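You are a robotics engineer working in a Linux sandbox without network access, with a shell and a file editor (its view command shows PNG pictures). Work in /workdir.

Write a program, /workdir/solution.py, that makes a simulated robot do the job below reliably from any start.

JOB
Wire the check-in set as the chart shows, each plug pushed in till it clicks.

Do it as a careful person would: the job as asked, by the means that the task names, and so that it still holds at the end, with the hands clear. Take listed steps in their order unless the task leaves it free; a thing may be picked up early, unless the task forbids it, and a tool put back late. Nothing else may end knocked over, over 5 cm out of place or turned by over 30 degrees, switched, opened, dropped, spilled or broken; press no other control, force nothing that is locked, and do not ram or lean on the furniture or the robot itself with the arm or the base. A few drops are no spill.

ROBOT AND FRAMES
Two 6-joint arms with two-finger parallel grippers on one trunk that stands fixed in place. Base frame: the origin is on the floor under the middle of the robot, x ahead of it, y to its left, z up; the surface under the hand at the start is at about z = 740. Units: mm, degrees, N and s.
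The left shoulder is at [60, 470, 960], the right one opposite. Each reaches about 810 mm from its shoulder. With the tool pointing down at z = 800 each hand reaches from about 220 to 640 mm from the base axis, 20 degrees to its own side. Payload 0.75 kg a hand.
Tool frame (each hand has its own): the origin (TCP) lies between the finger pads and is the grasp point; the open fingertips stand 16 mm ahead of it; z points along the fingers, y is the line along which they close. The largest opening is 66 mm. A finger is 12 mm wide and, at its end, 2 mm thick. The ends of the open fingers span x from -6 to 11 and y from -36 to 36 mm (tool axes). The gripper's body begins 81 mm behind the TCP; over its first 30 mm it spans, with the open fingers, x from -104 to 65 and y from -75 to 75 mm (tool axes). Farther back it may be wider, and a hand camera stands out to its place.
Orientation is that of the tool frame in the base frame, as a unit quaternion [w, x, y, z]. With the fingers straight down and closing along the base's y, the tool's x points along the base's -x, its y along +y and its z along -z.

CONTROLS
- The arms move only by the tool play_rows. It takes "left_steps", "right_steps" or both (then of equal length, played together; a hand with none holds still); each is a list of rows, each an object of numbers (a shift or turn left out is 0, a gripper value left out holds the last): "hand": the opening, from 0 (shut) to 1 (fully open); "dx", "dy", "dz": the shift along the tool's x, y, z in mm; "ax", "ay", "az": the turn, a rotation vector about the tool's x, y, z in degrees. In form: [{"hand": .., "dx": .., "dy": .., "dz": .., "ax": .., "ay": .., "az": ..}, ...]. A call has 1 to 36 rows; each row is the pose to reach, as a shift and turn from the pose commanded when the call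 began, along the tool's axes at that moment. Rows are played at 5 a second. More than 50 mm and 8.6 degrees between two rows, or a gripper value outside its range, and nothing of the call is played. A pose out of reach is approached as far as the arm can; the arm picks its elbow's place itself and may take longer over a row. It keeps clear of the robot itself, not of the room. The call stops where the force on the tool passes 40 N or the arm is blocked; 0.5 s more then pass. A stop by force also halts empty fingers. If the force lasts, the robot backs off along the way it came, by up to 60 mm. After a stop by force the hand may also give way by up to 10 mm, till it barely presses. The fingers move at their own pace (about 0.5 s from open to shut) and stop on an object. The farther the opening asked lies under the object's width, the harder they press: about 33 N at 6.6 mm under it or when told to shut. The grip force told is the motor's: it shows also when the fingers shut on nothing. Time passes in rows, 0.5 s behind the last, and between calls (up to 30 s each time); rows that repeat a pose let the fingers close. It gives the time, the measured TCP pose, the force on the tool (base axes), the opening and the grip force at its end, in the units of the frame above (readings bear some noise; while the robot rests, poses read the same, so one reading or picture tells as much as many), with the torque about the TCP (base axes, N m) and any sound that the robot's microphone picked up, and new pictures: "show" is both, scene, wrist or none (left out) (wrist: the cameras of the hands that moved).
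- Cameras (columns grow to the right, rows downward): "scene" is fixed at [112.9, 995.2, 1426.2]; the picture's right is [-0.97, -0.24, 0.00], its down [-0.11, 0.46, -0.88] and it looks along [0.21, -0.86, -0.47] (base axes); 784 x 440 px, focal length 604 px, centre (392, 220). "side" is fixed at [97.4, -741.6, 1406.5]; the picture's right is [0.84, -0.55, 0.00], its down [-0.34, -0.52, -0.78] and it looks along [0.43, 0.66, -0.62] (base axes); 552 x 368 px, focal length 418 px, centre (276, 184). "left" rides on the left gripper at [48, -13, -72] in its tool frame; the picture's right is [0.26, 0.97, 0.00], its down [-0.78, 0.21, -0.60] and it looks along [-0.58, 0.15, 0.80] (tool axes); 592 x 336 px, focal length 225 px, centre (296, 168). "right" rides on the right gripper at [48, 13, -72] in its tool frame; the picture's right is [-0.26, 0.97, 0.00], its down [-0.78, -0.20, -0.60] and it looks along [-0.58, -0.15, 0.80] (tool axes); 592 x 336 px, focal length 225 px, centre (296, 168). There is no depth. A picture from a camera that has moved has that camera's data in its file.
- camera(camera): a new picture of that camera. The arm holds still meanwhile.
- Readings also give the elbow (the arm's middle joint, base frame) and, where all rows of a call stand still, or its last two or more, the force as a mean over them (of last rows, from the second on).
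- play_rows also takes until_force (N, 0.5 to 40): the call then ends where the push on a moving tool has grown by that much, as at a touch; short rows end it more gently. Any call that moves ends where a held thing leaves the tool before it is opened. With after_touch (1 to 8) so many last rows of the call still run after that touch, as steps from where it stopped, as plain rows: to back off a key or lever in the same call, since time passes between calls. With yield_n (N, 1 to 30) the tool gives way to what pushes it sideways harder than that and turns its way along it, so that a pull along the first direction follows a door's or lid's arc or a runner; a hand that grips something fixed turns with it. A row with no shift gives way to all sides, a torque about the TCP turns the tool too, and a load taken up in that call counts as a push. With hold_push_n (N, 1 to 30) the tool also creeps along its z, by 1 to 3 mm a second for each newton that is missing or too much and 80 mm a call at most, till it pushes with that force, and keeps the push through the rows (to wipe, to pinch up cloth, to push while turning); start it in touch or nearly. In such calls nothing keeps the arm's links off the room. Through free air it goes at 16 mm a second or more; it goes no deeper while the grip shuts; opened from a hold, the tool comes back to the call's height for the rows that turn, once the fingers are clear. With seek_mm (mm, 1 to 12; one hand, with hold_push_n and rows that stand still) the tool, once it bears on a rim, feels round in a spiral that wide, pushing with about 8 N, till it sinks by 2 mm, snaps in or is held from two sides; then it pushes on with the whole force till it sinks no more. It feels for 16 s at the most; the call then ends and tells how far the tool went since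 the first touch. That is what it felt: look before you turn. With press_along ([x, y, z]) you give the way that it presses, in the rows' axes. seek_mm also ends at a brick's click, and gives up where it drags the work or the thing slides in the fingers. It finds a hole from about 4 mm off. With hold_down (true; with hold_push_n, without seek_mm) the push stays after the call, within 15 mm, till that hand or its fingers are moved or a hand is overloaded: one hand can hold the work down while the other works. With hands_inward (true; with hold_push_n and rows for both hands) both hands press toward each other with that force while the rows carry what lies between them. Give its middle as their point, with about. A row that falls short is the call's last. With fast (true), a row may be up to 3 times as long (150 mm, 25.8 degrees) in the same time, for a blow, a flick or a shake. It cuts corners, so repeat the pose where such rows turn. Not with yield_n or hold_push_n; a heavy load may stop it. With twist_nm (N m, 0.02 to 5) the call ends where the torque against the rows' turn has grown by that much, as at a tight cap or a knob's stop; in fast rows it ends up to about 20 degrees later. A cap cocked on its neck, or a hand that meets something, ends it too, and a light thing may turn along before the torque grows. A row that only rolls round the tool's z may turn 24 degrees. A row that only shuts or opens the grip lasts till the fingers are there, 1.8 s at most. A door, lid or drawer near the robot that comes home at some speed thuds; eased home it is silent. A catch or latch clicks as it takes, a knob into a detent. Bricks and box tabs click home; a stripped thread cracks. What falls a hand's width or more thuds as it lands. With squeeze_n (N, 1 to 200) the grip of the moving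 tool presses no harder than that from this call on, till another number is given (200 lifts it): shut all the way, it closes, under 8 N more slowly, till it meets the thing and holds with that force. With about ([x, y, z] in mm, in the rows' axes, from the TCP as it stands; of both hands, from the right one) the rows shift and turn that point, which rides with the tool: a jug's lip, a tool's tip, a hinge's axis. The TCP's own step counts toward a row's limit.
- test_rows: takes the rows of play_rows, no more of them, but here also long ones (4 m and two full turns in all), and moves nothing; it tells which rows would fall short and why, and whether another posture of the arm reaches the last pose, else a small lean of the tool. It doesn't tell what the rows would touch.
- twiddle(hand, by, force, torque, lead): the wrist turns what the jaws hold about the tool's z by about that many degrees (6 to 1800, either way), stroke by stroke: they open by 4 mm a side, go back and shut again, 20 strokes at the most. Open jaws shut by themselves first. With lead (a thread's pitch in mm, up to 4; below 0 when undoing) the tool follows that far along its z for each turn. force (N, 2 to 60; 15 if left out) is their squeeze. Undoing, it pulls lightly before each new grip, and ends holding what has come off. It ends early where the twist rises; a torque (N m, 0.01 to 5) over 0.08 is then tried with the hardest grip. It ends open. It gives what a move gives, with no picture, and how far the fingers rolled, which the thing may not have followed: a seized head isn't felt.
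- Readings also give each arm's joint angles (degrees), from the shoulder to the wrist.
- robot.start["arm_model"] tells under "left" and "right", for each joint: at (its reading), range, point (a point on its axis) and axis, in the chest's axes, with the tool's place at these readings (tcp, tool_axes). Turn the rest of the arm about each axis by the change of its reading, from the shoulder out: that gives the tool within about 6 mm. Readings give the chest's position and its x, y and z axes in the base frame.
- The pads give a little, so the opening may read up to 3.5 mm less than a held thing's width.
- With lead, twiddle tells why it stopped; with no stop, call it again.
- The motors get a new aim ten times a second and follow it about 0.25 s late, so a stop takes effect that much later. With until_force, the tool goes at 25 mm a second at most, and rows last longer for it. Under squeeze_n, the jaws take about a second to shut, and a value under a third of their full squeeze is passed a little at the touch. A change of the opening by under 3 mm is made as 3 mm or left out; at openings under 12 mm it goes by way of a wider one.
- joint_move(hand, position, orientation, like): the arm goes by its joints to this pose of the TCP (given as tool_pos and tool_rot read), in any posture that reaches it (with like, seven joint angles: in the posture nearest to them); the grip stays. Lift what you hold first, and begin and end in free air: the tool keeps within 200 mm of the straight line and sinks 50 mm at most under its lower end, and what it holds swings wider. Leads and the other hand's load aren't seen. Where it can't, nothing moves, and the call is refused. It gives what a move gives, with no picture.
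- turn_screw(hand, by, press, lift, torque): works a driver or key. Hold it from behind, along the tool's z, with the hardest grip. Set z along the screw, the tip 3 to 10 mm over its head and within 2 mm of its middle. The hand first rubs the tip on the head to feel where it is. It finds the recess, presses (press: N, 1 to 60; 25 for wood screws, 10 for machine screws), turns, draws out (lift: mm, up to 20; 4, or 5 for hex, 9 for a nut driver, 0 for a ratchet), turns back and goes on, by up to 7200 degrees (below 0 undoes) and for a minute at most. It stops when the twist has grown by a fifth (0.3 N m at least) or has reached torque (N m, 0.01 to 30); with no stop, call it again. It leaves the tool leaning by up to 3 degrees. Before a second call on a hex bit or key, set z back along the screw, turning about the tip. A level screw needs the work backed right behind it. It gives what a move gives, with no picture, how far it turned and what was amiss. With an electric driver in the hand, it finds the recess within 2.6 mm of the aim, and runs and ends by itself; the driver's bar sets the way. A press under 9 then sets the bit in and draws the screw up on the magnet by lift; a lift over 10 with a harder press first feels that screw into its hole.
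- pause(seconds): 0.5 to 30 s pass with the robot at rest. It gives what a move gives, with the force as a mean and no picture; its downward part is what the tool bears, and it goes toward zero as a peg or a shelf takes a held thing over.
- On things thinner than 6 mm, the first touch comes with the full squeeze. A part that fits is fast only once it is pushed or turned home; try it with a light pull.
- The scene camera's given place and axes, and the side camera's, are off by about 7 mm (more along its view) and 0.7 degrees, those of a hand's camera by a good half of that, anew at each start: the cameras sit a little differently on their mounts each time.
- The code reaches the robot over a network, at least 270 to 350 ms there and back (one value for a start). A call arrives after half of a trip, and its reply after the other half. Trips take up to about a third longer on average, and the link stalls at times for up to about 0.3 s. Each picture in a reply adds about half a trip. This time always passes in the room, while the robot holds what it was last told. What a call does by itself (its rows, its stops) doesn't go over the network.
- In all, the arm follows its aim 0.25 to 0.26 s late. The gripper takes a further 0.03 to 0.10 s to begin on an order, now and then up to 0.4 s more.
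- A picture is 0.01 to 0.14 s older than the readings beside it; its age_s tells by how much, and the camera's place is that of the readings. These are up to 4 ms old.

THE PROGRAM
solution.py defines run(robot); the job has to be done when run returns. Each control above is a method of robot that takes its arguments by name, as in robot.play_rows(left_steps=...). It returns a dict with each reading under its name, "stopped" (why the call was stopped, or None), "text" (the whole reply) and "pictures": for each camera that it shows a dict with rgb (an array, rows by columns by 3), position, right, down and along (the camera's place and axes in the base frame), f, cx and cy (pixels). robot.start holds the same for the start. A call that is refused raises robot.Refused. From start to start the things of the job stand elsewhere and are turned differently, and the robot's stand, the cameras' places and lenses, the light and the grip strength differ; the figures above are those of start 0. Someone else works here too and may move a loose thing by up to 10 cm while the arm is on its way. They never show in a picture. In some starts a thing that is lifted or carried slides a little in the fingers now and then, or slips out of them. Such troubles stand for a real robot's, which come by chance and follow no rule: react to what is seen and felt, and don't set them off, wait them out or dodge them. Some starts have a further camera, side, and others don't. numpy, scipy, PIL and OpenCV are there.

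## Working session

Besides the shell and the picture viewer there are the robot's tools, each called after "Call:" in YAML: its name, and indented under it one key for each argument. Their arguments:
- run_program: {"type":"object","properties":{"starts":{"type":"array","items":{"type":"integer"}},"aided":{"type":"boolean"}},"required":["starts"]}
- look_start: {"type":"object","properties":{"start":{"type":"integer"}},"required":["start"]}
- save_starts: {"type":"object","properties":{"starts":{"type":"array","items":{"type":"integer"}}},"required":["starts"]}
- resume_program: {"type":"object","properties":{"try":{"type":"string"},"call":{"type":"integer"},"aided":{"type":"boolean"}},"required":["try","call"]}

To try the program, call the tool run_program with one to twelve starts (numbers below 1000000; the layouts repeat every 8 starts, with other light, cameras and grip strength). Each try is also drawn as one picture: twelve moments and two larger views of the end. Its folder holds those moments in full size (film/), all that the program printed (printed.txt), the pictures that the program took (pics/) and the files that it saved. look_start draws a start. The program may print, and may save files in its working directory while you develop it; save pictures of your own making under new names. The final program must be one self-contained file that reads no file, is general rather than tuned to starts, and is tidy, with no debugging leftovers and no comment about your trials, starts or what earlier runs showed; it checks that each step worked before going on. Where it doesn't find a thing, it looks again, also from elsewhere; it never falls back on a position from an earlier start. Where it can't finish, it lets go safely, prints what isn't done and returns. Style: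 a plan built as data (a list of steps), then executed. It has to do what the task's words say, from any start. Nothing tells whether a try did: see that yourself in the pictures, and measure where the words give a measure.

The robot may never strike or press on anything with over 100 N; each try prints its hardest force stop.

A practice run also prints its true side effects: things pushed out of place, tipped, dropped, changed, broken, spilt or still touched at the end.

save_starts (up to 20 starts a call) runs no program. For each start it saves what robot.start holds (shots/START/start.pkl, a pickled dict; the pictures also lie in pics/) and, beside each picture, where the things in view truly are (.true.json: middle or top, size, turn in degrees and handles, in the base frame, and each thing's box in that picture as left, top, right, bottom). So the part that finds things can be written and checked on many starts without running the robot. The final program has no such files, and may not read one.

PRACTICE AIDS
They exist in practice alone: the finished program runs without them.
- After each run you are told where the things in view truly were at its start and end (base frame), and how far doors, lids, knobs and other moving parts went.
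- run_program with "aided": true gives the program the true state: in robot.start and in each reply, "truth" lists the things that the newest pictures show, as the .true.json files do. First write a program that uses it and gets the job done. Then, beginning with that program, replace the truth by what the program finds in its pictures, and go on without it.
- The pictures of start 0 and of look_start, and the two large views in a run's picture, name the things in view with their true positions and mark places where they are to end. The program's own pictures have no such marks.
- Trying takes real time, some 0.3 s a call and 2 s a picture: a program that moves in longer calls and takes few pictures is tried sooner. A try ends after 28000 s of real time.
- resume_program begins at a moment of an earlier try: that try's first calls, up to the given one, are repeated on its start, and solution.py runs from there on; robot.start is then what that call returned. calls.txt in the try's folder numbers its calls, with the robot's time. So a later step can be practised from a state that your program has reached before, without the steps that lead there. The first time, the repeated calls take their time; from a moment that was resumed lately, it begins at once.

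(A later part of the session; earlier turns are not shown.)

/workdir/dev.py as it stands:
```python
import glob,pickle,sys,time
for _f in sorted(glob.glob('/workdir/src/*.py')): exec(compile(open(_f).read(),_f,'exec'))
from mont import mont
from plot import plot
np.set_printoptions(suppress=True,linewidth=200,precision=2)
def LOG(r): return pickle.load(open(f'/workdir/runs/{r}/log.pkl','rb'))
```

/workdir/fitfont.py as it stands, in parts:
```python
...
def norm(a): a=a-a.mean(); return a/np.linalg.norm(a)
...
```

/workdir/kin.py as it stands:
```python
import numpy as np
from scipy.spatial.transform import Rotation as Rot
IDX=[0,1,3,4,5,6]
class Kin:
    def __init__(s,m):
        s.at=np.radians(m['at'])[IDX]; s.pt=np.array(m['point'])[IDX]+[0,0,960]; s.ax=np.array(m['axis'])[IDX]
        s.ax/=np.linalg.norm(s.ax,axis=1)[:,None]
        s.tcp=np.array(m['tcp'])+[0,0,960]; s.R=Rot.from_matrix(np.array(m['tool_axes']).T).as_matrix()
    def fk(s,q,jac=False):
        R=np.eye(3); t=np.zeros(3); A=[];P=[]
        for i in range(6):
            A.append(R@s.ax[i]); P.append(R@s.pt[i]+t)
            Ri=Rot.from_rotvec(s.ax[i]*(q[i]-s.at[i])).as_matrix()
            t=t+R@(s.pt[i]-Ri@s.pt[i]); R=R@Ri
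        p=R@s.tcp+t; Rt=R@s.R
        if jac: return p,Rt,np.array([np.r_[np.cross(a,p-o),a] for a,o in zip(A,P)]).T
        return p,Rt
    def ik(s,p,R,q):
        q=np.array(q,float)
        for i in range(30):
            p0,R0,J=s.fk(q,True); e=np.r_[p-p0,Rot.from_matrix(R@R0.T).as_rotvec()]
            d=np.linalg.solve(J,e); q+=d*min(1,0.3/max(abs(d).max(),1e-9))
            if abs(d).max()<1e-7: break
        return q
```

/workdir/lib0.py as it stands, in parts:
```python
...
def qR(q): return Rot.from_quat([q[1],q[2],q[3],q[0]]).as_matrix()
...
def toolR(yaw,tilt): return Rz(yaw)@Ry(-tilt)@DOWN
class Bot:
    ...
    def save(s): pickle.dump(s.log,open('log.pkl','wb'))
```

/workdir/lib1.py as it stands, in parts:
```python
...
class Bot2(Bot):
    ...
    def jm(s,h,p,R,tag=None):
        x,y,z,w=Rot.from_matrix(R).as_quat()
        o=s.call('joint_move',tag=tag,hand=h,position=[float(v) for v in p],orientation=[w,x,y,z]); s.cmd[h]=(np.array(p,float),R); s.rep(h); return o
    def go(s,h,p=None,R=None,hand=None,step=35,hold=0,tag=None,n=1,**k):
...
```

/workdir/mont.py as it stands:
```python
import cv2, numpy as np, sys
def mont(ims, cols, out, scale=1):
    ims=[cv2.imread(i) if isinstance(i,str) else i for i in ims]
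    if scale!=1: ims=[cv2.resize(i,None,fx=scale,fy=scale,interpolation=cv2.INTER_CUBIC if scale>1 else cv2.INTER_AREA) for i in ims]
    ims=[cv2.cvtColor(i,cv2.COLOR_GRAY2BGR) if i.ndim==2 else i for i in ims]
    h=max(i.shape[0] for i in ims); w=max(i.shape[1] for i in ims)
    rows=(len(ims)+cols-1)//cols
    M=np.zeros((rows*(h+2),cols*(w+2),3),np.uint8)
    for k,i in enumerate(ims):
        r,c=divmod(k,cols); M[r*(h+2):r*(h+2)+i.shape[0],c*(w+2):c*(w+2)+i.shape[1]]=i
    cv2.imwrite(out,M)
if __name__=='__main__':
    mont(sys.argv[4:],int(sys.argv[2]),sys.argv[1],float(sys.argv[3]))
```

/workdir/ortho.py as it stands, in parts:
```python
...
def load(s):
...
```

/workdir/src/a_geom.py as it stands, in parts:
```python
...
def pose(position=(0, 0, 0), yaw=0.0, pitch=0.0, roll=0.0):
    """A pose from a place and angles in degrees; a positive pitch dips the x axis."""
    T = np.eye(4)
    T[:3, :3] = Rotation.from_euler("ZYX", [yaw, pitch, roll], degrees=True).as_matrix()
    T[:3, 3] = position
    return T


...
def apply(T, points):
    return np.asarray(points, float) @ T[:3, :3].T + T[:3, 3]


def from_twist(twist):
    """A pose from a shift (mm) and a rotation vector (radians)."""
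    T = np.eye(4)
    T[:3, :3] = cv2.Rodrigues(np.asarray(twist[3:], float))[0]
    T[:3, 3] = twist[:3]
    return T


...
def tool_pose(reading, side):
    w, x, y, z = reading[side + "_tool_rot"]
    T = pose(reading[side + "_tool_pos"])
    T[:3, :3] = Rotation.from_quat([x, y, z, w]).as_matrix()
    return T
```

View /workdir/v/a.png

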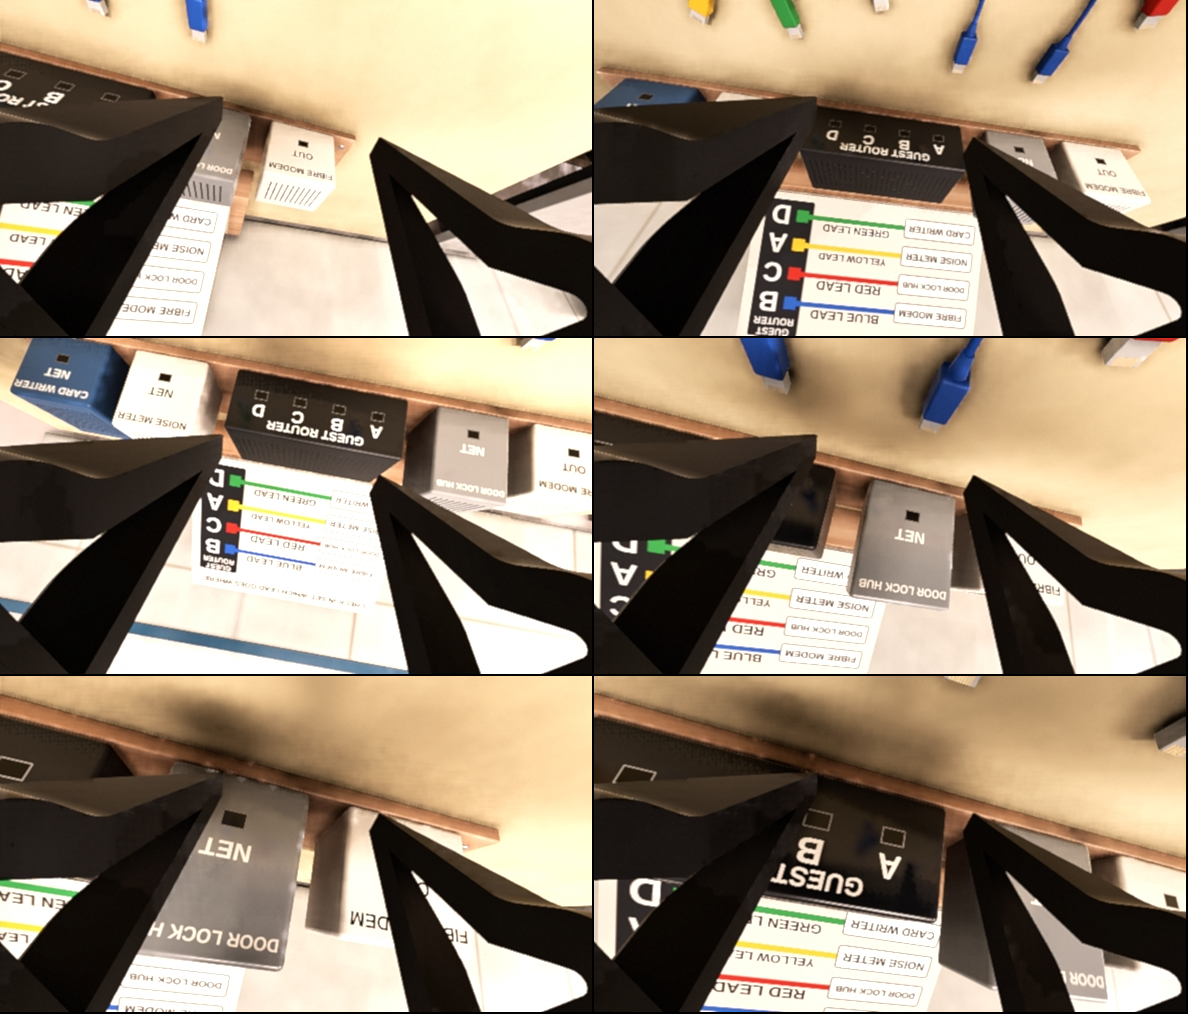

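```bash
cd /workdir && ls shots/0 shots/0/pics; head -c 600 $(ls shots/0/*.true.json shots/0/pics/*.true.json 2>/dev/null| head -1)
```

```text
shots/0:
pics
start.pkl

shots/0/pics:
000_left.json
000_left.png
000_left.true.json
000_right.json
000_right.png
000_right.true.json
000_scene.json
000_scene.png
000_scene.true.json
000_side.json
000_side.png
000_side.true.json
{"time_s": 0.0, "things": [{"name": "blue lead", "centre": [344.0, 101.0, 743.0], "corners": [[268.0, 107.0, 742.0], [416.0, 15.0, 747.0], [456.0, 96.0, 747.0], [296.0, 163.0, 742.0]], "top_z": 747.0, "box": [268, 0, 390, 133]}, {"name": "blue plug", "centre": [476.0, 86.0, 747.0], "size": [15.0, 14.0, 49.0], "yaw": -116.0, "tilt": 90, "foot_top_z": [740.0, 754.0], "box": [292, 131, 314, 154]}, {"name": "blue plug", "centre": [437.0, 5.0, 747.0], "size": [15.0, 14.0, 49.0], "yaw": -116.0, "tilt": 90, "foot_top_z": [740.0, 754.0], "box": [249, 98, 271, 125]}, {"name": "red lead", "centre": [355
```

```bash
cd /workdir && cat > t5.py <<'E'
from dev import *
import json
for s in range(8):
    T={}
    for f in glob.glob(f'shots/{s}/pics/*.true.json')+glob.glob(f'shots/{s+8}/pics/*.true.json'):
        d=json.load(open(f))['things']
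        for t in d: T[(t['name'],tuple(t['centre']))]=t
    ch=[t for t in T.values() if 'chart' in t['name']]
    if ch:
        ch=ch[0];yaw=ch['yaw']+90; S=pose(ch['centre'],yaw=yaw)@pose([-254,0,-152]); print(s,S[:3,3].round(),yaw,end='')
    print(s,'|',' '.join('%s(%d,%d,%d)'%(t['name'][0],*t['centre'][:2],(t['yaw']+270)%360-180) for t in sorted(T.values(),key=lambda t:-t['centre'][1]) if 'plug' in t['name']))
L=LOG('004_start3')
print(L[0][2]['arm_model']['left'])
mont([f'shots/{s}/pics/000_scene.png' for s in range(8)],2,'v/a.png',0.9)
E
python3 t5.py
```

```text
0 [ 541. -112.  784.] -11.00 | r(478,232,-42) r(478,232,-42) r(418,165,-42) r(418,165,-42) b(476,86,-26) b(476,86,-26) b(437,5,-26) b(437,5,-26) g(401,-176,26) g(400,-176,26) g(442,-256,27) g(441,-257,27) y(432,-347,-44) y(432,-347,-45) y(368,-411,-42) y(368,-411,-42)
1 | r(470,293,11) r(488,204,11) b(404,85,7) b(415,-5,7) g(471,-85,-14) g(471,-86,-15) g(448,-173,-14) y(420,-214,14) y(442,-302,14)
2 | r(436,332,6) r(436,332,6) r(445,243,6) r(445,242,6) b(447,197,9) b(447,197,9) b(461,108,9) b(461,108,9) g(429,3,35) g(429,3,35) g(481,-71,35) g(481,-71,35) y(439,-157,40) y(439,-157,40) y(496,-226,40) y(496,-226,40)
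3 | r(386,255,7) r(386,255,7) r(398,166,7) r(398,166,7) b(456,110,-5) b(456,110,-5) b(448,20,-5) b(448,20,-5) g(390,-66,9) g(390,-66,9) g(417,-152,6) g(417,-152,6) y(410,-228,-42) y(410,-228,-42) y(300,-276,-55) y(300,-276,-55)
4 | r(348,347,39) r(348,347,39) r(369,340,63) r(369,340,63) b(478,177,-8) b(478,177,-8) g(459,141,17) g(459,141,17) b(411,48,-28) b(411,48,-28) g(478,44,16) g(478,44,16) y(410,-101,8) y(410,-101,8) y(423,-191,8) y(423,-191,8)
5 | r(433,329,0) r(433,329,0) r(432,239,0) r(432,239,0) g(474,105,3) g(474,105,3) b(428,61,19) b(428,61,19) g(479,16,3) g(479,15,3) b(458,-24,18) b(458,-24,18) y(392,-151,33) y(392,-152,33) y(441,-227,33) y(441,-227,33)
6 [ 534. -129.  776.] -13.06 | r(520,175,-23) r(520,174,-23) r(484,92,-23) r(484,92,-23) b(474,34,-15) b(474,34,-15) b(451,-53,-15) b(451,-53,-15) g(436,-151,-10) g(436,-151,-10) y(398,-199,-18) y(398,-199,-18) g(421,-239,-10) g(421,-240,-10) y(369,-285,-19) y(369,-285,-19)
7 [542. -64. 782.] -6.07 | r(475,211,-22) r(475,211,-22) r(442,127,-22) r(442,127,-21) b(411,29,-37) b(411,29,-37) b(348,-43,-37) b(348,-43,-37) g(468,-60,-22) g(468,-60,-22) g(434,-144,-22) g(434,-144,-22) y(396,-252,-5) y(396,-252,-5) y(388,-342,-5) y(388,-342,-5)
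{'at': [51.49, 15.35, 0.0, 83.02, 0.02, 83.03, 51.26], 'range': [[-175.0, 175.0], [-104.0, 70.0], [0.0, 0.0], [2.0, 178.0], [-175.0, 175.0], [-105.0, 126.0], [-175.0, 175.0]], 'point': [[60.0, 470.0, -48.1], [60.0, 470.0, 0.0], [60.0, 470.0, 0.0], [145.2, 362.9, 273.5], [268.4, 208.1, 244.4], [330.0, 130.7, 229.9], [328.4, 132.7, 125.1]], 'axis': [[0.0, 0.0, -1.0], [0.7825, 0.6227, 0.0], [0.0, 0.0, 0.0], [0.7825, 0.6227, 0.0], [-0.616, 0.7742, 0.1456], [0.7825, 0.6227, -0.0003], [0.0154, -0.0189, 0.9997]], 'slides': [False, False, False, False, False, False, False], 'tcp': [327.0, 134.5, 30.2], 'tool_axes': [[-0.9999, 0.003, 0.0147], [0.0033, 0.9998, 0.0189], [-0.0146, 0.0189, -0.9997]]}
```

View /workdir/v/a.png

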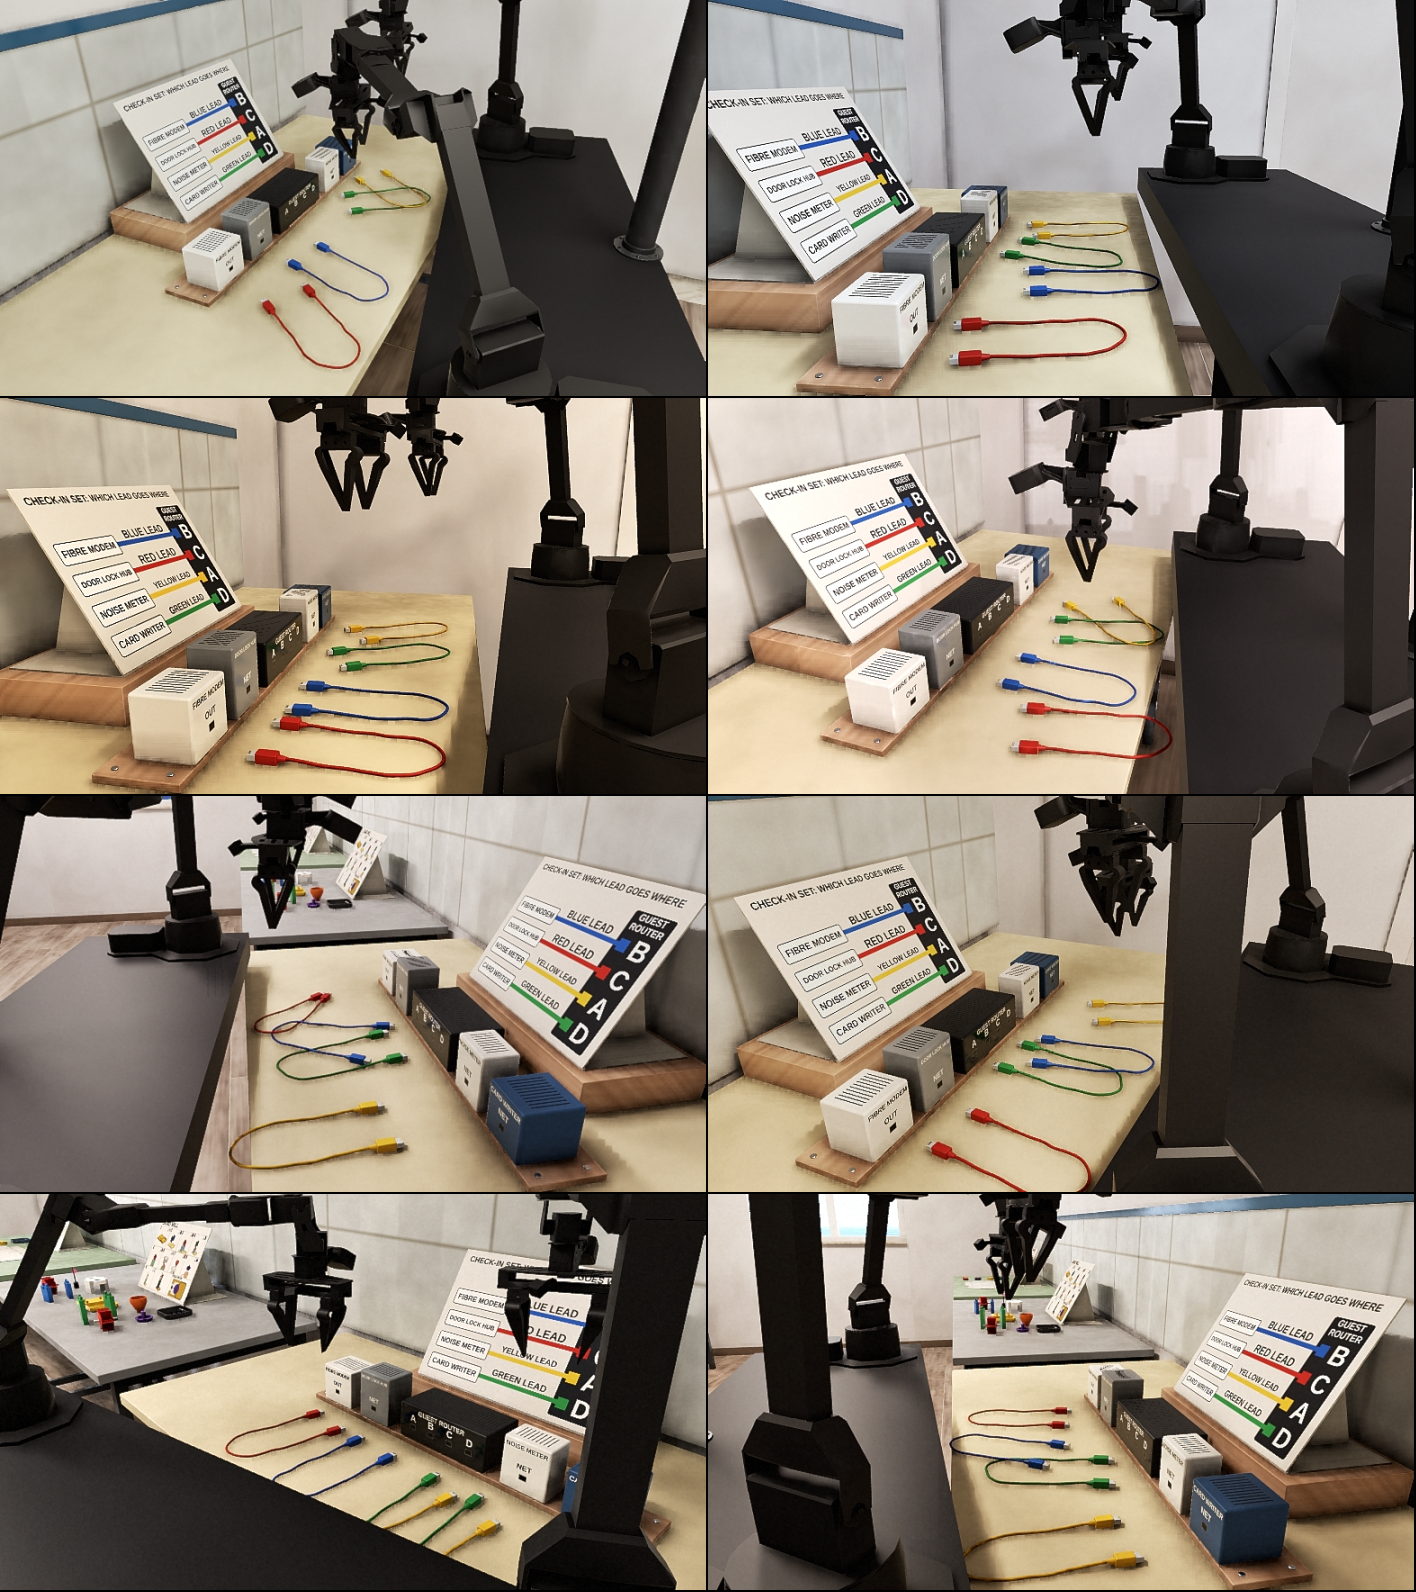

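```bash
cd /workdir && cat lib0.py kin.py lib1.py > solution.py && cat >> solution.py <<'E'
def run(robot):
    b=Bot2(robot); h='left'
    try:
        b.jm('right',[300,-330,1000],toolR(0,0))
        b.jm(h,[470,172,860],toolR(-2,30)); b.go(h,hand=0)
        b.go(h,[490,172,800]); 
        for x in range(500,580,8):
            o=b.go(h,[x,172,800],n=3,hold=2)
            if o['stopped'] or abs(o['left_wrist_force'][0])>25: break
        print(o['text'])
        b.go(h,show='wrist')
        for x in range(x-8,490,-16): b.go(h,[x,172,800],n=3,hold=2)
        b.go(h,[470,172,860])
    finally: b.save()
E
```

```text
(no output)
```

Call:
run_program:
  starts: [1]
  aided: true

```text
start 1: the program ran to its end; ended at 26 s after 15 calls; force stops 0; side effects: none; picture: runs/005_start1/film.png
truly, at the start (base frame, mm): blue lead middle [286.0, 25.0, 743.0]; blue plug middle [404.0, 85.0, 747.0], turned -83.0 degrees; blue plug middle [415.0, -5.0, 747.0], turned -83.0 degrees; red lead middle [357.0, 224.0, 743.0]; red plug middle [470.0, 293.0, 747.0], turned -79.0 degrees; red plug middle [488.0, 204.0, 747.0], turned -79.0 degrees; yellow lead middle [310.0, -289.0, 743.0]; yellow plug middle [420.0, -214.0, 747.0], turned -76.0 degrees; yellow plug middle [442.0, -302.0, 747.0], turned -76.0 degrees; green lead middle [339.0, -98.0, 743.0]; green plug middle [471.0, -86.0, 747.0], turned -105.0 degrees; green plug middle [448.0, -173.0, 747.0], turned -105.0 degrees
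truly, at the end (base frame, mm): blue lead middle [286.0, 25.0, 743.0]; blue plug middle [404.0, 85.0, 747.0], turned -83.0 degrees; blue plug middle [415.0, -5.0, 747.0], turned -83.0 degrees; red lead middle [357.0, 224.0, 743.0]; red plug middle [470.0, 293.0, 747.0], turned -79.0 degrees; red plug middle [488.0, 204.0, 747.0], turned -79.0 degrees; yellow lead middle [310.0, -289.0, 743.0]; yellow plug middle [420.0, -214.0, 747.0], turned -76.0 degrees; yellow plug middle [442.0, -302.0, 747.0], turned -76.0 degrees; green lead middle [339.0, -98.0, 743.0]; green plug middle [471.0, -86.0, 747.0], turned -105.0 degrees; green plug middle [448.0, -173.0, 747.0], turned -105.0 degrees; wiring chart middle [797.0, -12.0, 933.0], turned -92.0 degrees
1 1.9 r err [-0.8  1.9 -5.6] dq [-0.35 -1.15 -0.01 -0.1  -0.12 -0.56] F [4.7, 4.8, 1.6] 66.0  
2 4.0 l err [-2.4 -1.1 -4.2] dq [-0.28 -0.45 -0.   -0.12 -0.12  0.01] F [0.7, -1.2, 3.6] 66.0  
3 5.4 l err [-3.2 -0.4 -6.3] dq [-0.28 -0.52 -0.38  0.21  0.24 -0.41] F [1.6, -3.2, 1.4] 0.0  
4 6.7 l err [-7.6  3.9 -8.8] dq [-0.21 -0.39 -0.89 -0.67 -0.35  0.57] F [-6.1, 4.8, 4.0] 0.0  
5 8.6 l err [-7.8  2.5 -9.2] dq [-0.39 -0.42 -1.05  0.2  -0.03 -0.67] F [-7.9, 5.0, 1.2] 0.0  
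6 10.5 l err [-7.5  3.  -9. ] dq [-0.28 -0.37 -1.02 -0.08 -0.08 -0.3 ] F [-7.0, 6.1, 1.8] 0.0  
7 12.3 l err [-7.3  3.4 -8.7] dq [-0.22 -0.3  -1.08 -0.09 -0.07 -0.22] F [-7.7, 5.7, 2.1] 0.0  
8 14.2 l err [-8.2  3.2 -9.4] dq [-0.29 -0.27 -1.29  0.11  0.06 -0.39] F [-8.1, 6.0, 3.1] 0.0  
9 16.1 l err [-11.8   2.5 -10.2] dq [-0.64 -0.18 -1.44 -0.14 -0.6  -0.65] F [-16.4, 10.3, 8.2] 0.0  
10 18.1 l err [-19.    2.4 -10. ] dq [-1.17  0.35 -2.07 -0.76 -1.73 -0.23] F [-28.1, 16.2, 14.7] 0.0  
time: 18.1
left_tool_pos: [521.0, 174.4, 790.0]
left_tool_rot: [0.237, 0.019, 0.971, 0.011]
left_wrist_force: [-28.1, 16.2, 14.7]
left_mean force: [-28.48, 16.34, 15.62]
left_ft_torque: [0.01, 0.02, 0.06]
left_opening: 0.0
left_finger_force: 19.2
left_joint angles: [39.0, 39.9, 0.0, 88.1, -31.8, 34.7, 60.4]
left_elbow: [244.9, 319.9, 1152.0]
right_tool_pos: [299.0, -328.5, 995.0]
right_tool_rot: [-0.008, 0.001, 1.0, -0.005]
right_wrist_force: [4.5, 4.4, 1.0]
right_mean force: [5.26, 4.67, 0.82]
right_ft_torque: [0.1, -0.02, -0.16]
right_opening: 66.0
right_finger_force: 0.1
right_joint angles: [30.6, -13.0, 0.0, 116.7, 0.0, 77.4, 30.6]
right_elbow: [52.1, -475.2, 1266.0]
left joints allow a turn about the tool's z of: [230.0, -110.0]
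chest position: [-0.6, -0.2, 960.1]
chest axes: [[1.0, 0.0, 0.0007], [0.0, 1.0, -0.0001], [-0.0007, 0.0001, 1.0]]
11 19.1 l err [-19.    2.4 -10. ] dq [-1.17  0.35 -2.07 -0.76 -1.73 -0.23] F [-28.8, 16.7, 16.1] 0.0  
12 21.2 l err [-11.2   2.3 -10.2] dq [-0.7  -0.58 -0.42 -1.04 -1.98  0.53] F [-9.4, 1.4, 14.3] 0.0  
13 23.0 l err [ -3.8   7.2 -19. ] dq [ 0.33 -1.92 -0.14 -0.18 -0.16  0.19] F [8.4, -5.6, -4.2] 0.0  
14 24.9 l err [ -3.8   5.6 -18.5] dq [ 0.2  -1.99 -0.04 -0.11 -0.04  0.09] F [8.1, -6.0, -5.1] 0.0  
15 26.2 l err [ -0.6   3.2 -15.3] dq [ 0.24 -1.87  0.21 -0.1  -0.02 -0.08] F [6.4, -5.4, -3.0] 0.0
```

```bash
cd /workdir && cat > t6.py <<'E'
from dev import *
from kin import *
from lib0 import qR
for run in ['005_start1']:
    L=LOG(run); K={h:Kin(L[0][2]['arm_model'][h]) for h in ('left','right')}
    for n,k,o in L[1:]:
        if 'h' not in k: continue
        h=k['h']; q0=np.radians(o[h+'_joint angles'])[IDX]
        q=K[h].ik(np.array(o[h+'_tool_pos']),qR(o[h+'_tool_rot']),q0); qc=K[h].ik(*k['cmd'],q0)
        p,R,J=K[h].fk(q,True); J[:3]/=1000
        w=np.r_[o.get(h+'_mean force',o[h+'_wrist_force']),o[h+'_ft_torque']]
        print(np.degrees(qc-q),-J.T@w,w[3:],np.degrees(q-q0),o['chest position'],np.array(o['chest axes'])[0]*1000)
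E
python3 t6.py
```

```text
[-0.35 -1.15 -0.01 -0.1  -0.12 -0.56] [-0.37  0.11  2.11 -0.42  1.18 -0.11] [-0.01  0.12 -0.11] [-0.1   0.03 -0.03  0.12  0.01 -0.04] [0.2, -0.2, 959.8] [1000.    0.    0.]
[-0.28 -0.45 -0.   -0.12 -0.12  0.01] [-0.27  1.86  1.52  0.21  0.33  0.03] [0.07 0.05 0.01] [-0.02  0.02  0.05  0.08 -0.01 -0.04] [0.2, -0.2, 959.8] [1000.    0.    0.]
[-0.28 -0.52 -0.38  0.21  0.24 -0.41] [-0.39  1.62  1.65  0.14  0.49 -0.05] [0.04 0.03 0.08] [-0.01 -0.01  0.12 -0.15 -0.08  0.28] [0.2, -0.2, 959.8] [1000.    0.    0.]
[-0.21 -0.39 -0.89 -0.67 -0.35  0.57] [ 0.23  0.6  -1.92 -0.19 -1.22  0.04] [0.09 0.1  0.  ] [-0.07  0.03 -0.06  0.16  0.03 -0.08] [0.2, -0.2, 959.8] [1000.    0.    0.]
[-0.39 -0.42 -1.05  0.2  -0.03 -0.67] [ 0.44 -0.27 -2.65 -0.35 -1.31 -0.07] [-0.1  -0.06  0.02] [ 0.06  0.03 -0.01 -0.22  0.02  0.29] [0.2, -0.2, 959.8] [1000.    0.    0.]
[-0.28 -0.37 -1.02 -0.08 -0.08 -0.3 ] [ 0.29 -0.27 -2.76 -0.33 -1.38 -0.03] [-0.07 -0.06 -0.01] [-0.01  0.05  0.04 -0.12  0.05  0.03] [0.2, -0.2, 959.8] [1000.    0.    0.]
[-0.22 -0.3  -1.08 -0.09 -0.07 -0.22] [ 0.4  -0.36 -2.83 -0.34 -1.44 -0.06] [-0.08 -0.09  0.03] [-0.01  0.07 -0.09  0.01  0.06 -0.03] [0.2, -0.2, 959.8] [1000.    0.    0.]
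[-0.29 -0.27 -1.29  0.11  0.06 -0.39] [ 0.45 -0.31 -2.82 -0.36 -1.49 -0.07] [-0.08 -0.03  0.04] [-0.06 -0.04 -0.   -0.08 -0.01 -0.02] [0.2, -0.2, 959.8] [1000.    0.    0.]
[-0.64 -0.18 -1.44 -0.14 -0.6  -0.65] [-0.18  1.06 -4.55 -0.61 -2.73 -0.03] [-0.05 -0.01  0.01] [-0.01  0.02  0.17 -0.24 -0.14  0.2 ] [-0.1, -0.2, 959.8] [1000.     0.     0.3]
[-1.17  0.35 -2.07 -0.76 -1.73 -0.23] [-0.83  2.97 -6.98 -1.   -4.66 -0.05] [0.01 0.02 0.06] [-0.08 -0.04  0.06  0.07 -0.06 -0.13] [-0.6, -0.2, 960.1] [1000.     0.     0.7]
[-1.17  0.35 -2.07 -0.76 -1.73 -0.23] [-0.93  3.09 -6.89 -0.99 -4.6  -0.04] [-0.01 -0.01  0.04] [-0.08 -0.04  0.06  0.07 -0.06 -0.13] [-0.6, -0.2, 960.1] [1000.     0.     0.7]
[-0.7  -0.58 -0.42 -1.04 -1.98  0.53] [-2.01  5.27  0.36 -0.21 -1.15  0.03] [0.43 0.35 0.2 ] [ 0.04  0.02 -0.06  0.17  0.14 -0.17] [-0.6, -0.2, 960.1] [1000.     0.     0.7]
[ 0.33 -1.92 -0.14 -0.18 -0.16  0.19] [-0.36 -0.6   2.5   0.26  1.49  0.03] [0.07 0.08 0.  ] [ 0.04 -0.01 -0.03 -0.11 -0.05  0.16] [0.1, 0.2, 960.1] [1000.    0.    0.]
[ 0.2  -1.99 -0.04 -0.11 -0.04  0.09] [-0.37 -0.73  2.35  0.24  1.38  0.02] [0.08 0.08 0.02] [ 0.07 -0.01 -0.01 -0.11 -0.07  0.14] [0.1, 0.2, 960.1] [1000.    0.    0.]
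[ 0.24 -1.87  0.21 -0.1  -0.02 -0.08] [-0.32 -0.45  2.13  0.2   1.4  -0.04] [-0.08 -0.05  0.  ] [-0.03  0.03 -0.06  0.06  0.08 -0.05] [0.1, 0.2, 960.1] [1000.    0.    0.]
```

```bash
cd /workdir && cat > t6.py <<'E'
from dev import *
from kin import *
from lib0 import qR
for runs in (['005_start1'],['003_start1'],['003_start9'],['004_start3'],['003_start1','005_start1']):
  A=[];B=[]
  for run in runs:
    L=LOG(run); K={h:Kin(L[0][2]['arm_model'][h]) for h in ('left','right')}
    for n,k,o in L[1:]:
        if 'h' not in k: continue
        h=k['h']; q0=np.radians(o[h+'_joint angles'])[IDX]
        if h!='left' or abs(q0[4])<.3: continue
        q=K[h].ik(np.array(o[h+'_tool_pos']),qR(o[h+'_tool_rot']),q0); qc=K[h].ik(*k['cmd'],q0)
        p,R,J=K[h].fk(q,True); J[:3]/=1000
        w=np.r_[o.get(h+'_mean force',o[h+'_wrist_force']),o[h+'_ft_torque']]
        G=np.linalg.inv(J.T)
        A.append(np.c_[-G*(qc-q),G[:,1]*J[2,1],G[:,2]*J[2,2],G[:,:3]]); B.append(w)
  A=np.array(A);B=np.array(B)
  x=np.linalg.lstsq(A[:,:3].reshape(-1,A.shape[2]),B[:,:3].ravel(),rcond=None)[0]
  print(runs,x,(A@x-B).std(0),B.std(0))
  if runs==['005_start1']: print(np.c_[A@x,B])
E
python3 t6.py; ls runs/005_start1/pics; cat runs/005_start1/calls.txt | head -5
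```

```text
['005_start1'] [  32.56  158.5   106.85 -167.01   77.8    58.59   54.97  -18.69   -0.21   24.99   -7.01] [2.55 2.04 3.08 1.43 2.29 0.54] [11.33  7.17  6.46  0.13  0.11  0.05]
[[  0.73  -1.12   3.     0.54  -0.06   0.29   0.7   -1.2    3.6    0.07   0.05   0.01]
 [ -1.07   0.78   1.83  -0.75   0.32   0.05   1.23  -2.05   2.84   0.04   0.03   0.08]
 [ -5.66   5.01   2.27   0.54  -3.37  -0.36  -6.1    4.8    4.     0.09   0.1    0.  ]
 [ -7.33   4.57   4.88  -1.1   -0.79   0.18  -7.02   5.76   2.22  -0.1   -0.06   0.02]
 [ -8.91   6.36   5.21  -0.87  -1.92  -0.12  -7.61   5.77   2.38  -0.07  -0.06  -0.01]
 [-10.62   7.93   6.53  -1.11  -2.01  -0.35  -7.78   5.94   2.2   -0.08  -0.09   0.03]
 [-13.03   9.87   7.81  -1.96  -1.61  -0.61  -7.86   5.98   2.39  -0.08  -0.03   0.04]
 [-17.25  10.01   8.4   -0.76  -3.47   0.33 -16.53  10.21   7.92  -0.05  -0.01   0.01]
 [-25.94  14.19  12.18   0.95  -6.19   0.67 -28.48  16.34  15.62   0.01   0.02   0.06]
 [-25.94  14.19  12.18   0.95  -6.19   0.67 -28.58  16.23  15.78  -0.01  -0.01   0.04]
 [ -6.21   0.28   7.78   4.14  -3.28   1.52 -10.07   1.67  13.45   0.43   0.35   0.2 ]
 [  6.74  -4.53  -2.29   1.3    0.43   0.48   8.48  -6.25  -4.45   0.07   0.08   0.  ]
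 [  9.02  -6.86  -4.5    1.43   0.74   0.68   7.88  -6.18  -4.61   0.08   0.08   0.02]
 [ 10.33  -9.27  -4.91   1.81   0.77   1.09   6.4   -5.4   -3.    -0.08  -0.05   0.  ]]
['003_start1'] [  34.7   123.02   95.32 -145.05 -165.05   13.42  -29.99   -7.21   -0.08  -18.97   -3.06] [1.72 1.51 1.83 1.08 1.19 0.38] [3.89 4.15 1.51 0.07 0.07 0.07]
['003_start9'] [  54.25  111.47  120.04   -3.94 -148.97  -13.1    15.21   44.21    0.09    5.94   12.19] [1.59 1.52 1.36 0.84 0.69 0.3 ] [3.04 3.2  1.71 0.07 0.07 0.06]
['004_start3'] [ 72.24 199.68 -52.85 106.92 -38.85  -3.47  -0.8  -19.03  -0.02  -3.56  -4.8 ] [2.91 4.12 4.22 1.16 1.3  0.59] [ 6.75 10.06  2.79  0.07  0.06  0.07]
['003_start1', '005_start1'] [ 167.56  150.69  110.6   149.11 -109.03  -40.82    4.61    8.09    0.18   -0.48    1.47] [2.42 1.94 2.31 1.45 0.92 0.68] [5.82 4.76 3.07 0.08 0.07 0.07]
000_left.json
000_left.png
000_right.json
000_right.png
000_scene.json
000_scene.png
000_side.json
000_side.png
014_left.json
014_left.png
1 1.9 s joint_move
2 4.0 s joint_move
3 5.4 s play_rows
4 6.7 s play_rows
5 8.6 s play_rows
```

View /workdir/runs/005_start1/film.png

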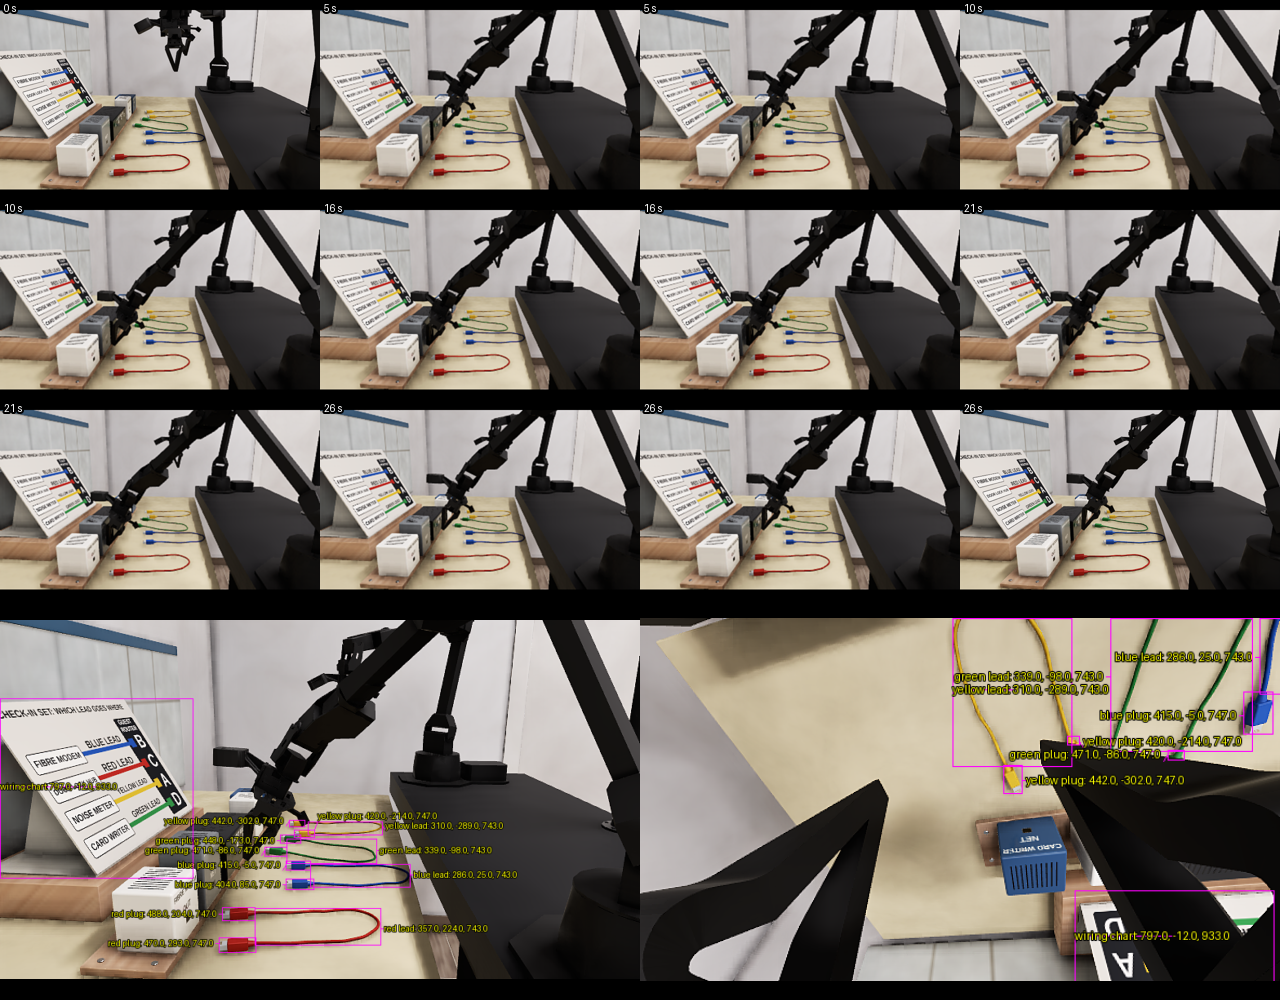

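```bash
cd /workdir && cat > src/e_arm.py <<'E'
# ---------------------------------------------------------------------------
# The arms
# ---------------------------------------------------------------------------

class Chain:
    """An arm as six turns: swing, shoulder, elbow, forearm roll, wrist bend and hand roll (radians)."""

    AXES = (2, 1, 1, 0, 1, 0)
    TOOL = pose(pitch=90)

    def __init__(self, model, chest):
        shoulder, elbow, wrist = np.array(model["point"])[[1, 3, 5]]
        self.shoulder = shoulder + chest
        self.links = np.linalg.norm([elbow - shoulder, wrist - elbow, model["tcp"] - wrist], axis=1)

    def frames(self, q):
        """The frame after each turn, and last the tool's."""
        T = np.eye(4)
        T[:3, 3] = self.shoulder
        frames = []
        for axis, angle, length in zip(self.AXES, q, (0, *self.links[:2], 0, 0, self.links[2])):
            frames.append(T @ from_twist(np.eye(6)[3 + axis] * angle))
            T = frames[-1].copy()
            T[:3, 3] += length * T[:3, 0]
        return frames + [T @ self.TOOL]

    def forward(self, q):
        return self.frames(q)[-1]

    def jacobian(self, q, point=(0, 0, 0)):
        """The shift of a point of the tool, and the tool's turn, for each joint's turn (base axes)."""
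        *frames, tool = self.frames(q)
        axes = np.array([T[:3, axis] for T, axis in zip(frames, self.AXES)])
        return np.c_[np.cross(axes, apply(tool, point) - np.array(frames)[:, :3, 3]), axes].T

    def inverse(self, T):
        """The joints for a tool pose; for a pose out of reach the elbow comes out straight."""
        upper, lower, hand = self.links
        x, y, z = T[:3, 3] - hand * T[:3, 2] - self.shoulder
        elbow = np.arccos(np.clip((x * x + y * y + z * z - upper ** 2 - lower ** 2) / (2 * upper * lower), -1, 1))
        shoulder = -np.arctan2(z, np.hypot(x, y)) - np.arctan2(lower * np.sin(elbow), upper + lower * np.cos(elbow))
        swing = np.arctan2(y, x)
        R = (inv(pose(yaw=swing / DEG, pitch=(shoulder + elbow) / DEG)) @ T @ inv(self.TOOL))[:3, :3]
        return np.array([swing, shoulder, elbow, np.arctan2(R[1, 0], -R[2, 0]),
                         np.arccos(np.clip(R[0, 0], -1, 1)), np.arctan2(R[0, 1], R[0, 2])])
E
cat > t6.py <<'E'
from dev import *
for run in ['003_start1','003_start9','004_start1','004_start3','004_start8','005_start1']:
  L=LOG(run)
  for h in ('left','right'):
    C=Chain(L[0][2]['arm_model'][h],np.array([0,0,960.])); ql=C.inverse(tool_pose(L[0][2],h)); D=[]
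    for n,k,o in L[1:]:
        if k.get('h')!=h: continue
        T=tool_pose(o,h); q=C.inverse(T); assert np.abs(C.forward(q)-T).max()<1e-6
        Tc=pose(k['cmd'][0]); Tc[:3,:3]=k['cmd'][1]; qc=C.inverse(Tc)
        D.append((np.degrees(qc-q),np.degrees(q-ql),C.jacobian(q,(0,0,-100))[2]/500)); ql=q
    if len(D)<10: continue
    dq,mv,g=map(np.array,zip(*D)); out=''
    for j in range(6):
        ok=np.abs(mv[:,j])>.7
        if ok.sum()<4: continue
        A=np.c_[np.sign(mv[ok,j]),g[ok,j]]; x=np.linalg.lstsq(A,dq[ok,j],rcond=None)[0]
        out+=' j%d n%d b%.2f g%.2f s%.2f |'%(j,ok.sum(),*x,(A@x-dq[ok,j]).std())
    print(run,h[0],out)
print(np.degrees(q),o['left_joint angles'])
E
python3 t6.py
```

```text
003_start1 l  j3 n4 b0.00 g4.50 s0.20 |
003_start9 l  j5 n4 b0.11 g-0.00 s0.21 |
004_start1 l  j0 n18 b0.08 g0.00 s0.11 | j1 n19 b0.72 g1.12 s0.15 | j2 n19 b0.58 g0.97 s0.16 | j3 n20 b0.04 g4.97 s0.62 | j4 n20 b0.23 g2.39 s0.22 | j5 n19 b0.08 g0.00 s0.69 |
004_start1 r  j0 n19 b0.23 g0.00 s0.09 | j1 n19 b0.73 g1.14 s0.19 | j2 n18 b0.53 g0.95 s0.14 | j3 n17 b0.06 g1.59 s0.21 | j4 n19 b0.24 g-0.65 s0.15 | j5 n20 b0.33 g0.00 s0.27 |
004_start3 l  j0 n18 b0.12 g0.00 s0.11 | j1 n18 b0.88 g1.04 s0.56 | j2 n20 b0.78 g1.30 s1.00 | j3 n19 b0.28 g1.66 s0.32 | j4 n19 b-0.03 g-5.15 s0.47 | j5 n19 b0.47 g0.00 s0.39 |
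004_start3 r  j0 n19 b0.15 g0.00 s0.11 | j1 n19 b0.72 g1.12 s0.16 | j2 n18 b0.56 g0.92 s0.16 | j3 n17 b0.36 g3.51 s0.27 | j4 n20 b0.22 g3.63 s0.17 | j5 n20 b0.40 g0.00 s0.25 |
004_start8 l  j0 n4 b0.22 g0.00 s0.07 | j1 n4 b0.65 g0.97 s0.10 | j2 n4 b0.50 g1.28 s0.10 | j3 n4 b0.08 g3.14 s0.08 | j4 n4 b0.10 g-0.24 s0.13 | j5 n4 b0.22 g-0.00 s0.10 |
005_start1 l  j0 n6 b0.24 g0.00 s0.03 | j1 n9 b0.81 g1.17 s0.11 | j2 n11 b0.64 g1.19 s0.30 | j3 n11 b0.12 g6.28 s0.33 | j4 n7 b-0.27 g13.33 s0.47 | j5 n12 b0.33 g-0.00 s0.22 |
[ 30.61 -91.64 105.45   0.1   77.47  30.82] [43.3, 27.2, 0.0, 99.6, -33.8, 36.4, 65.9]
```

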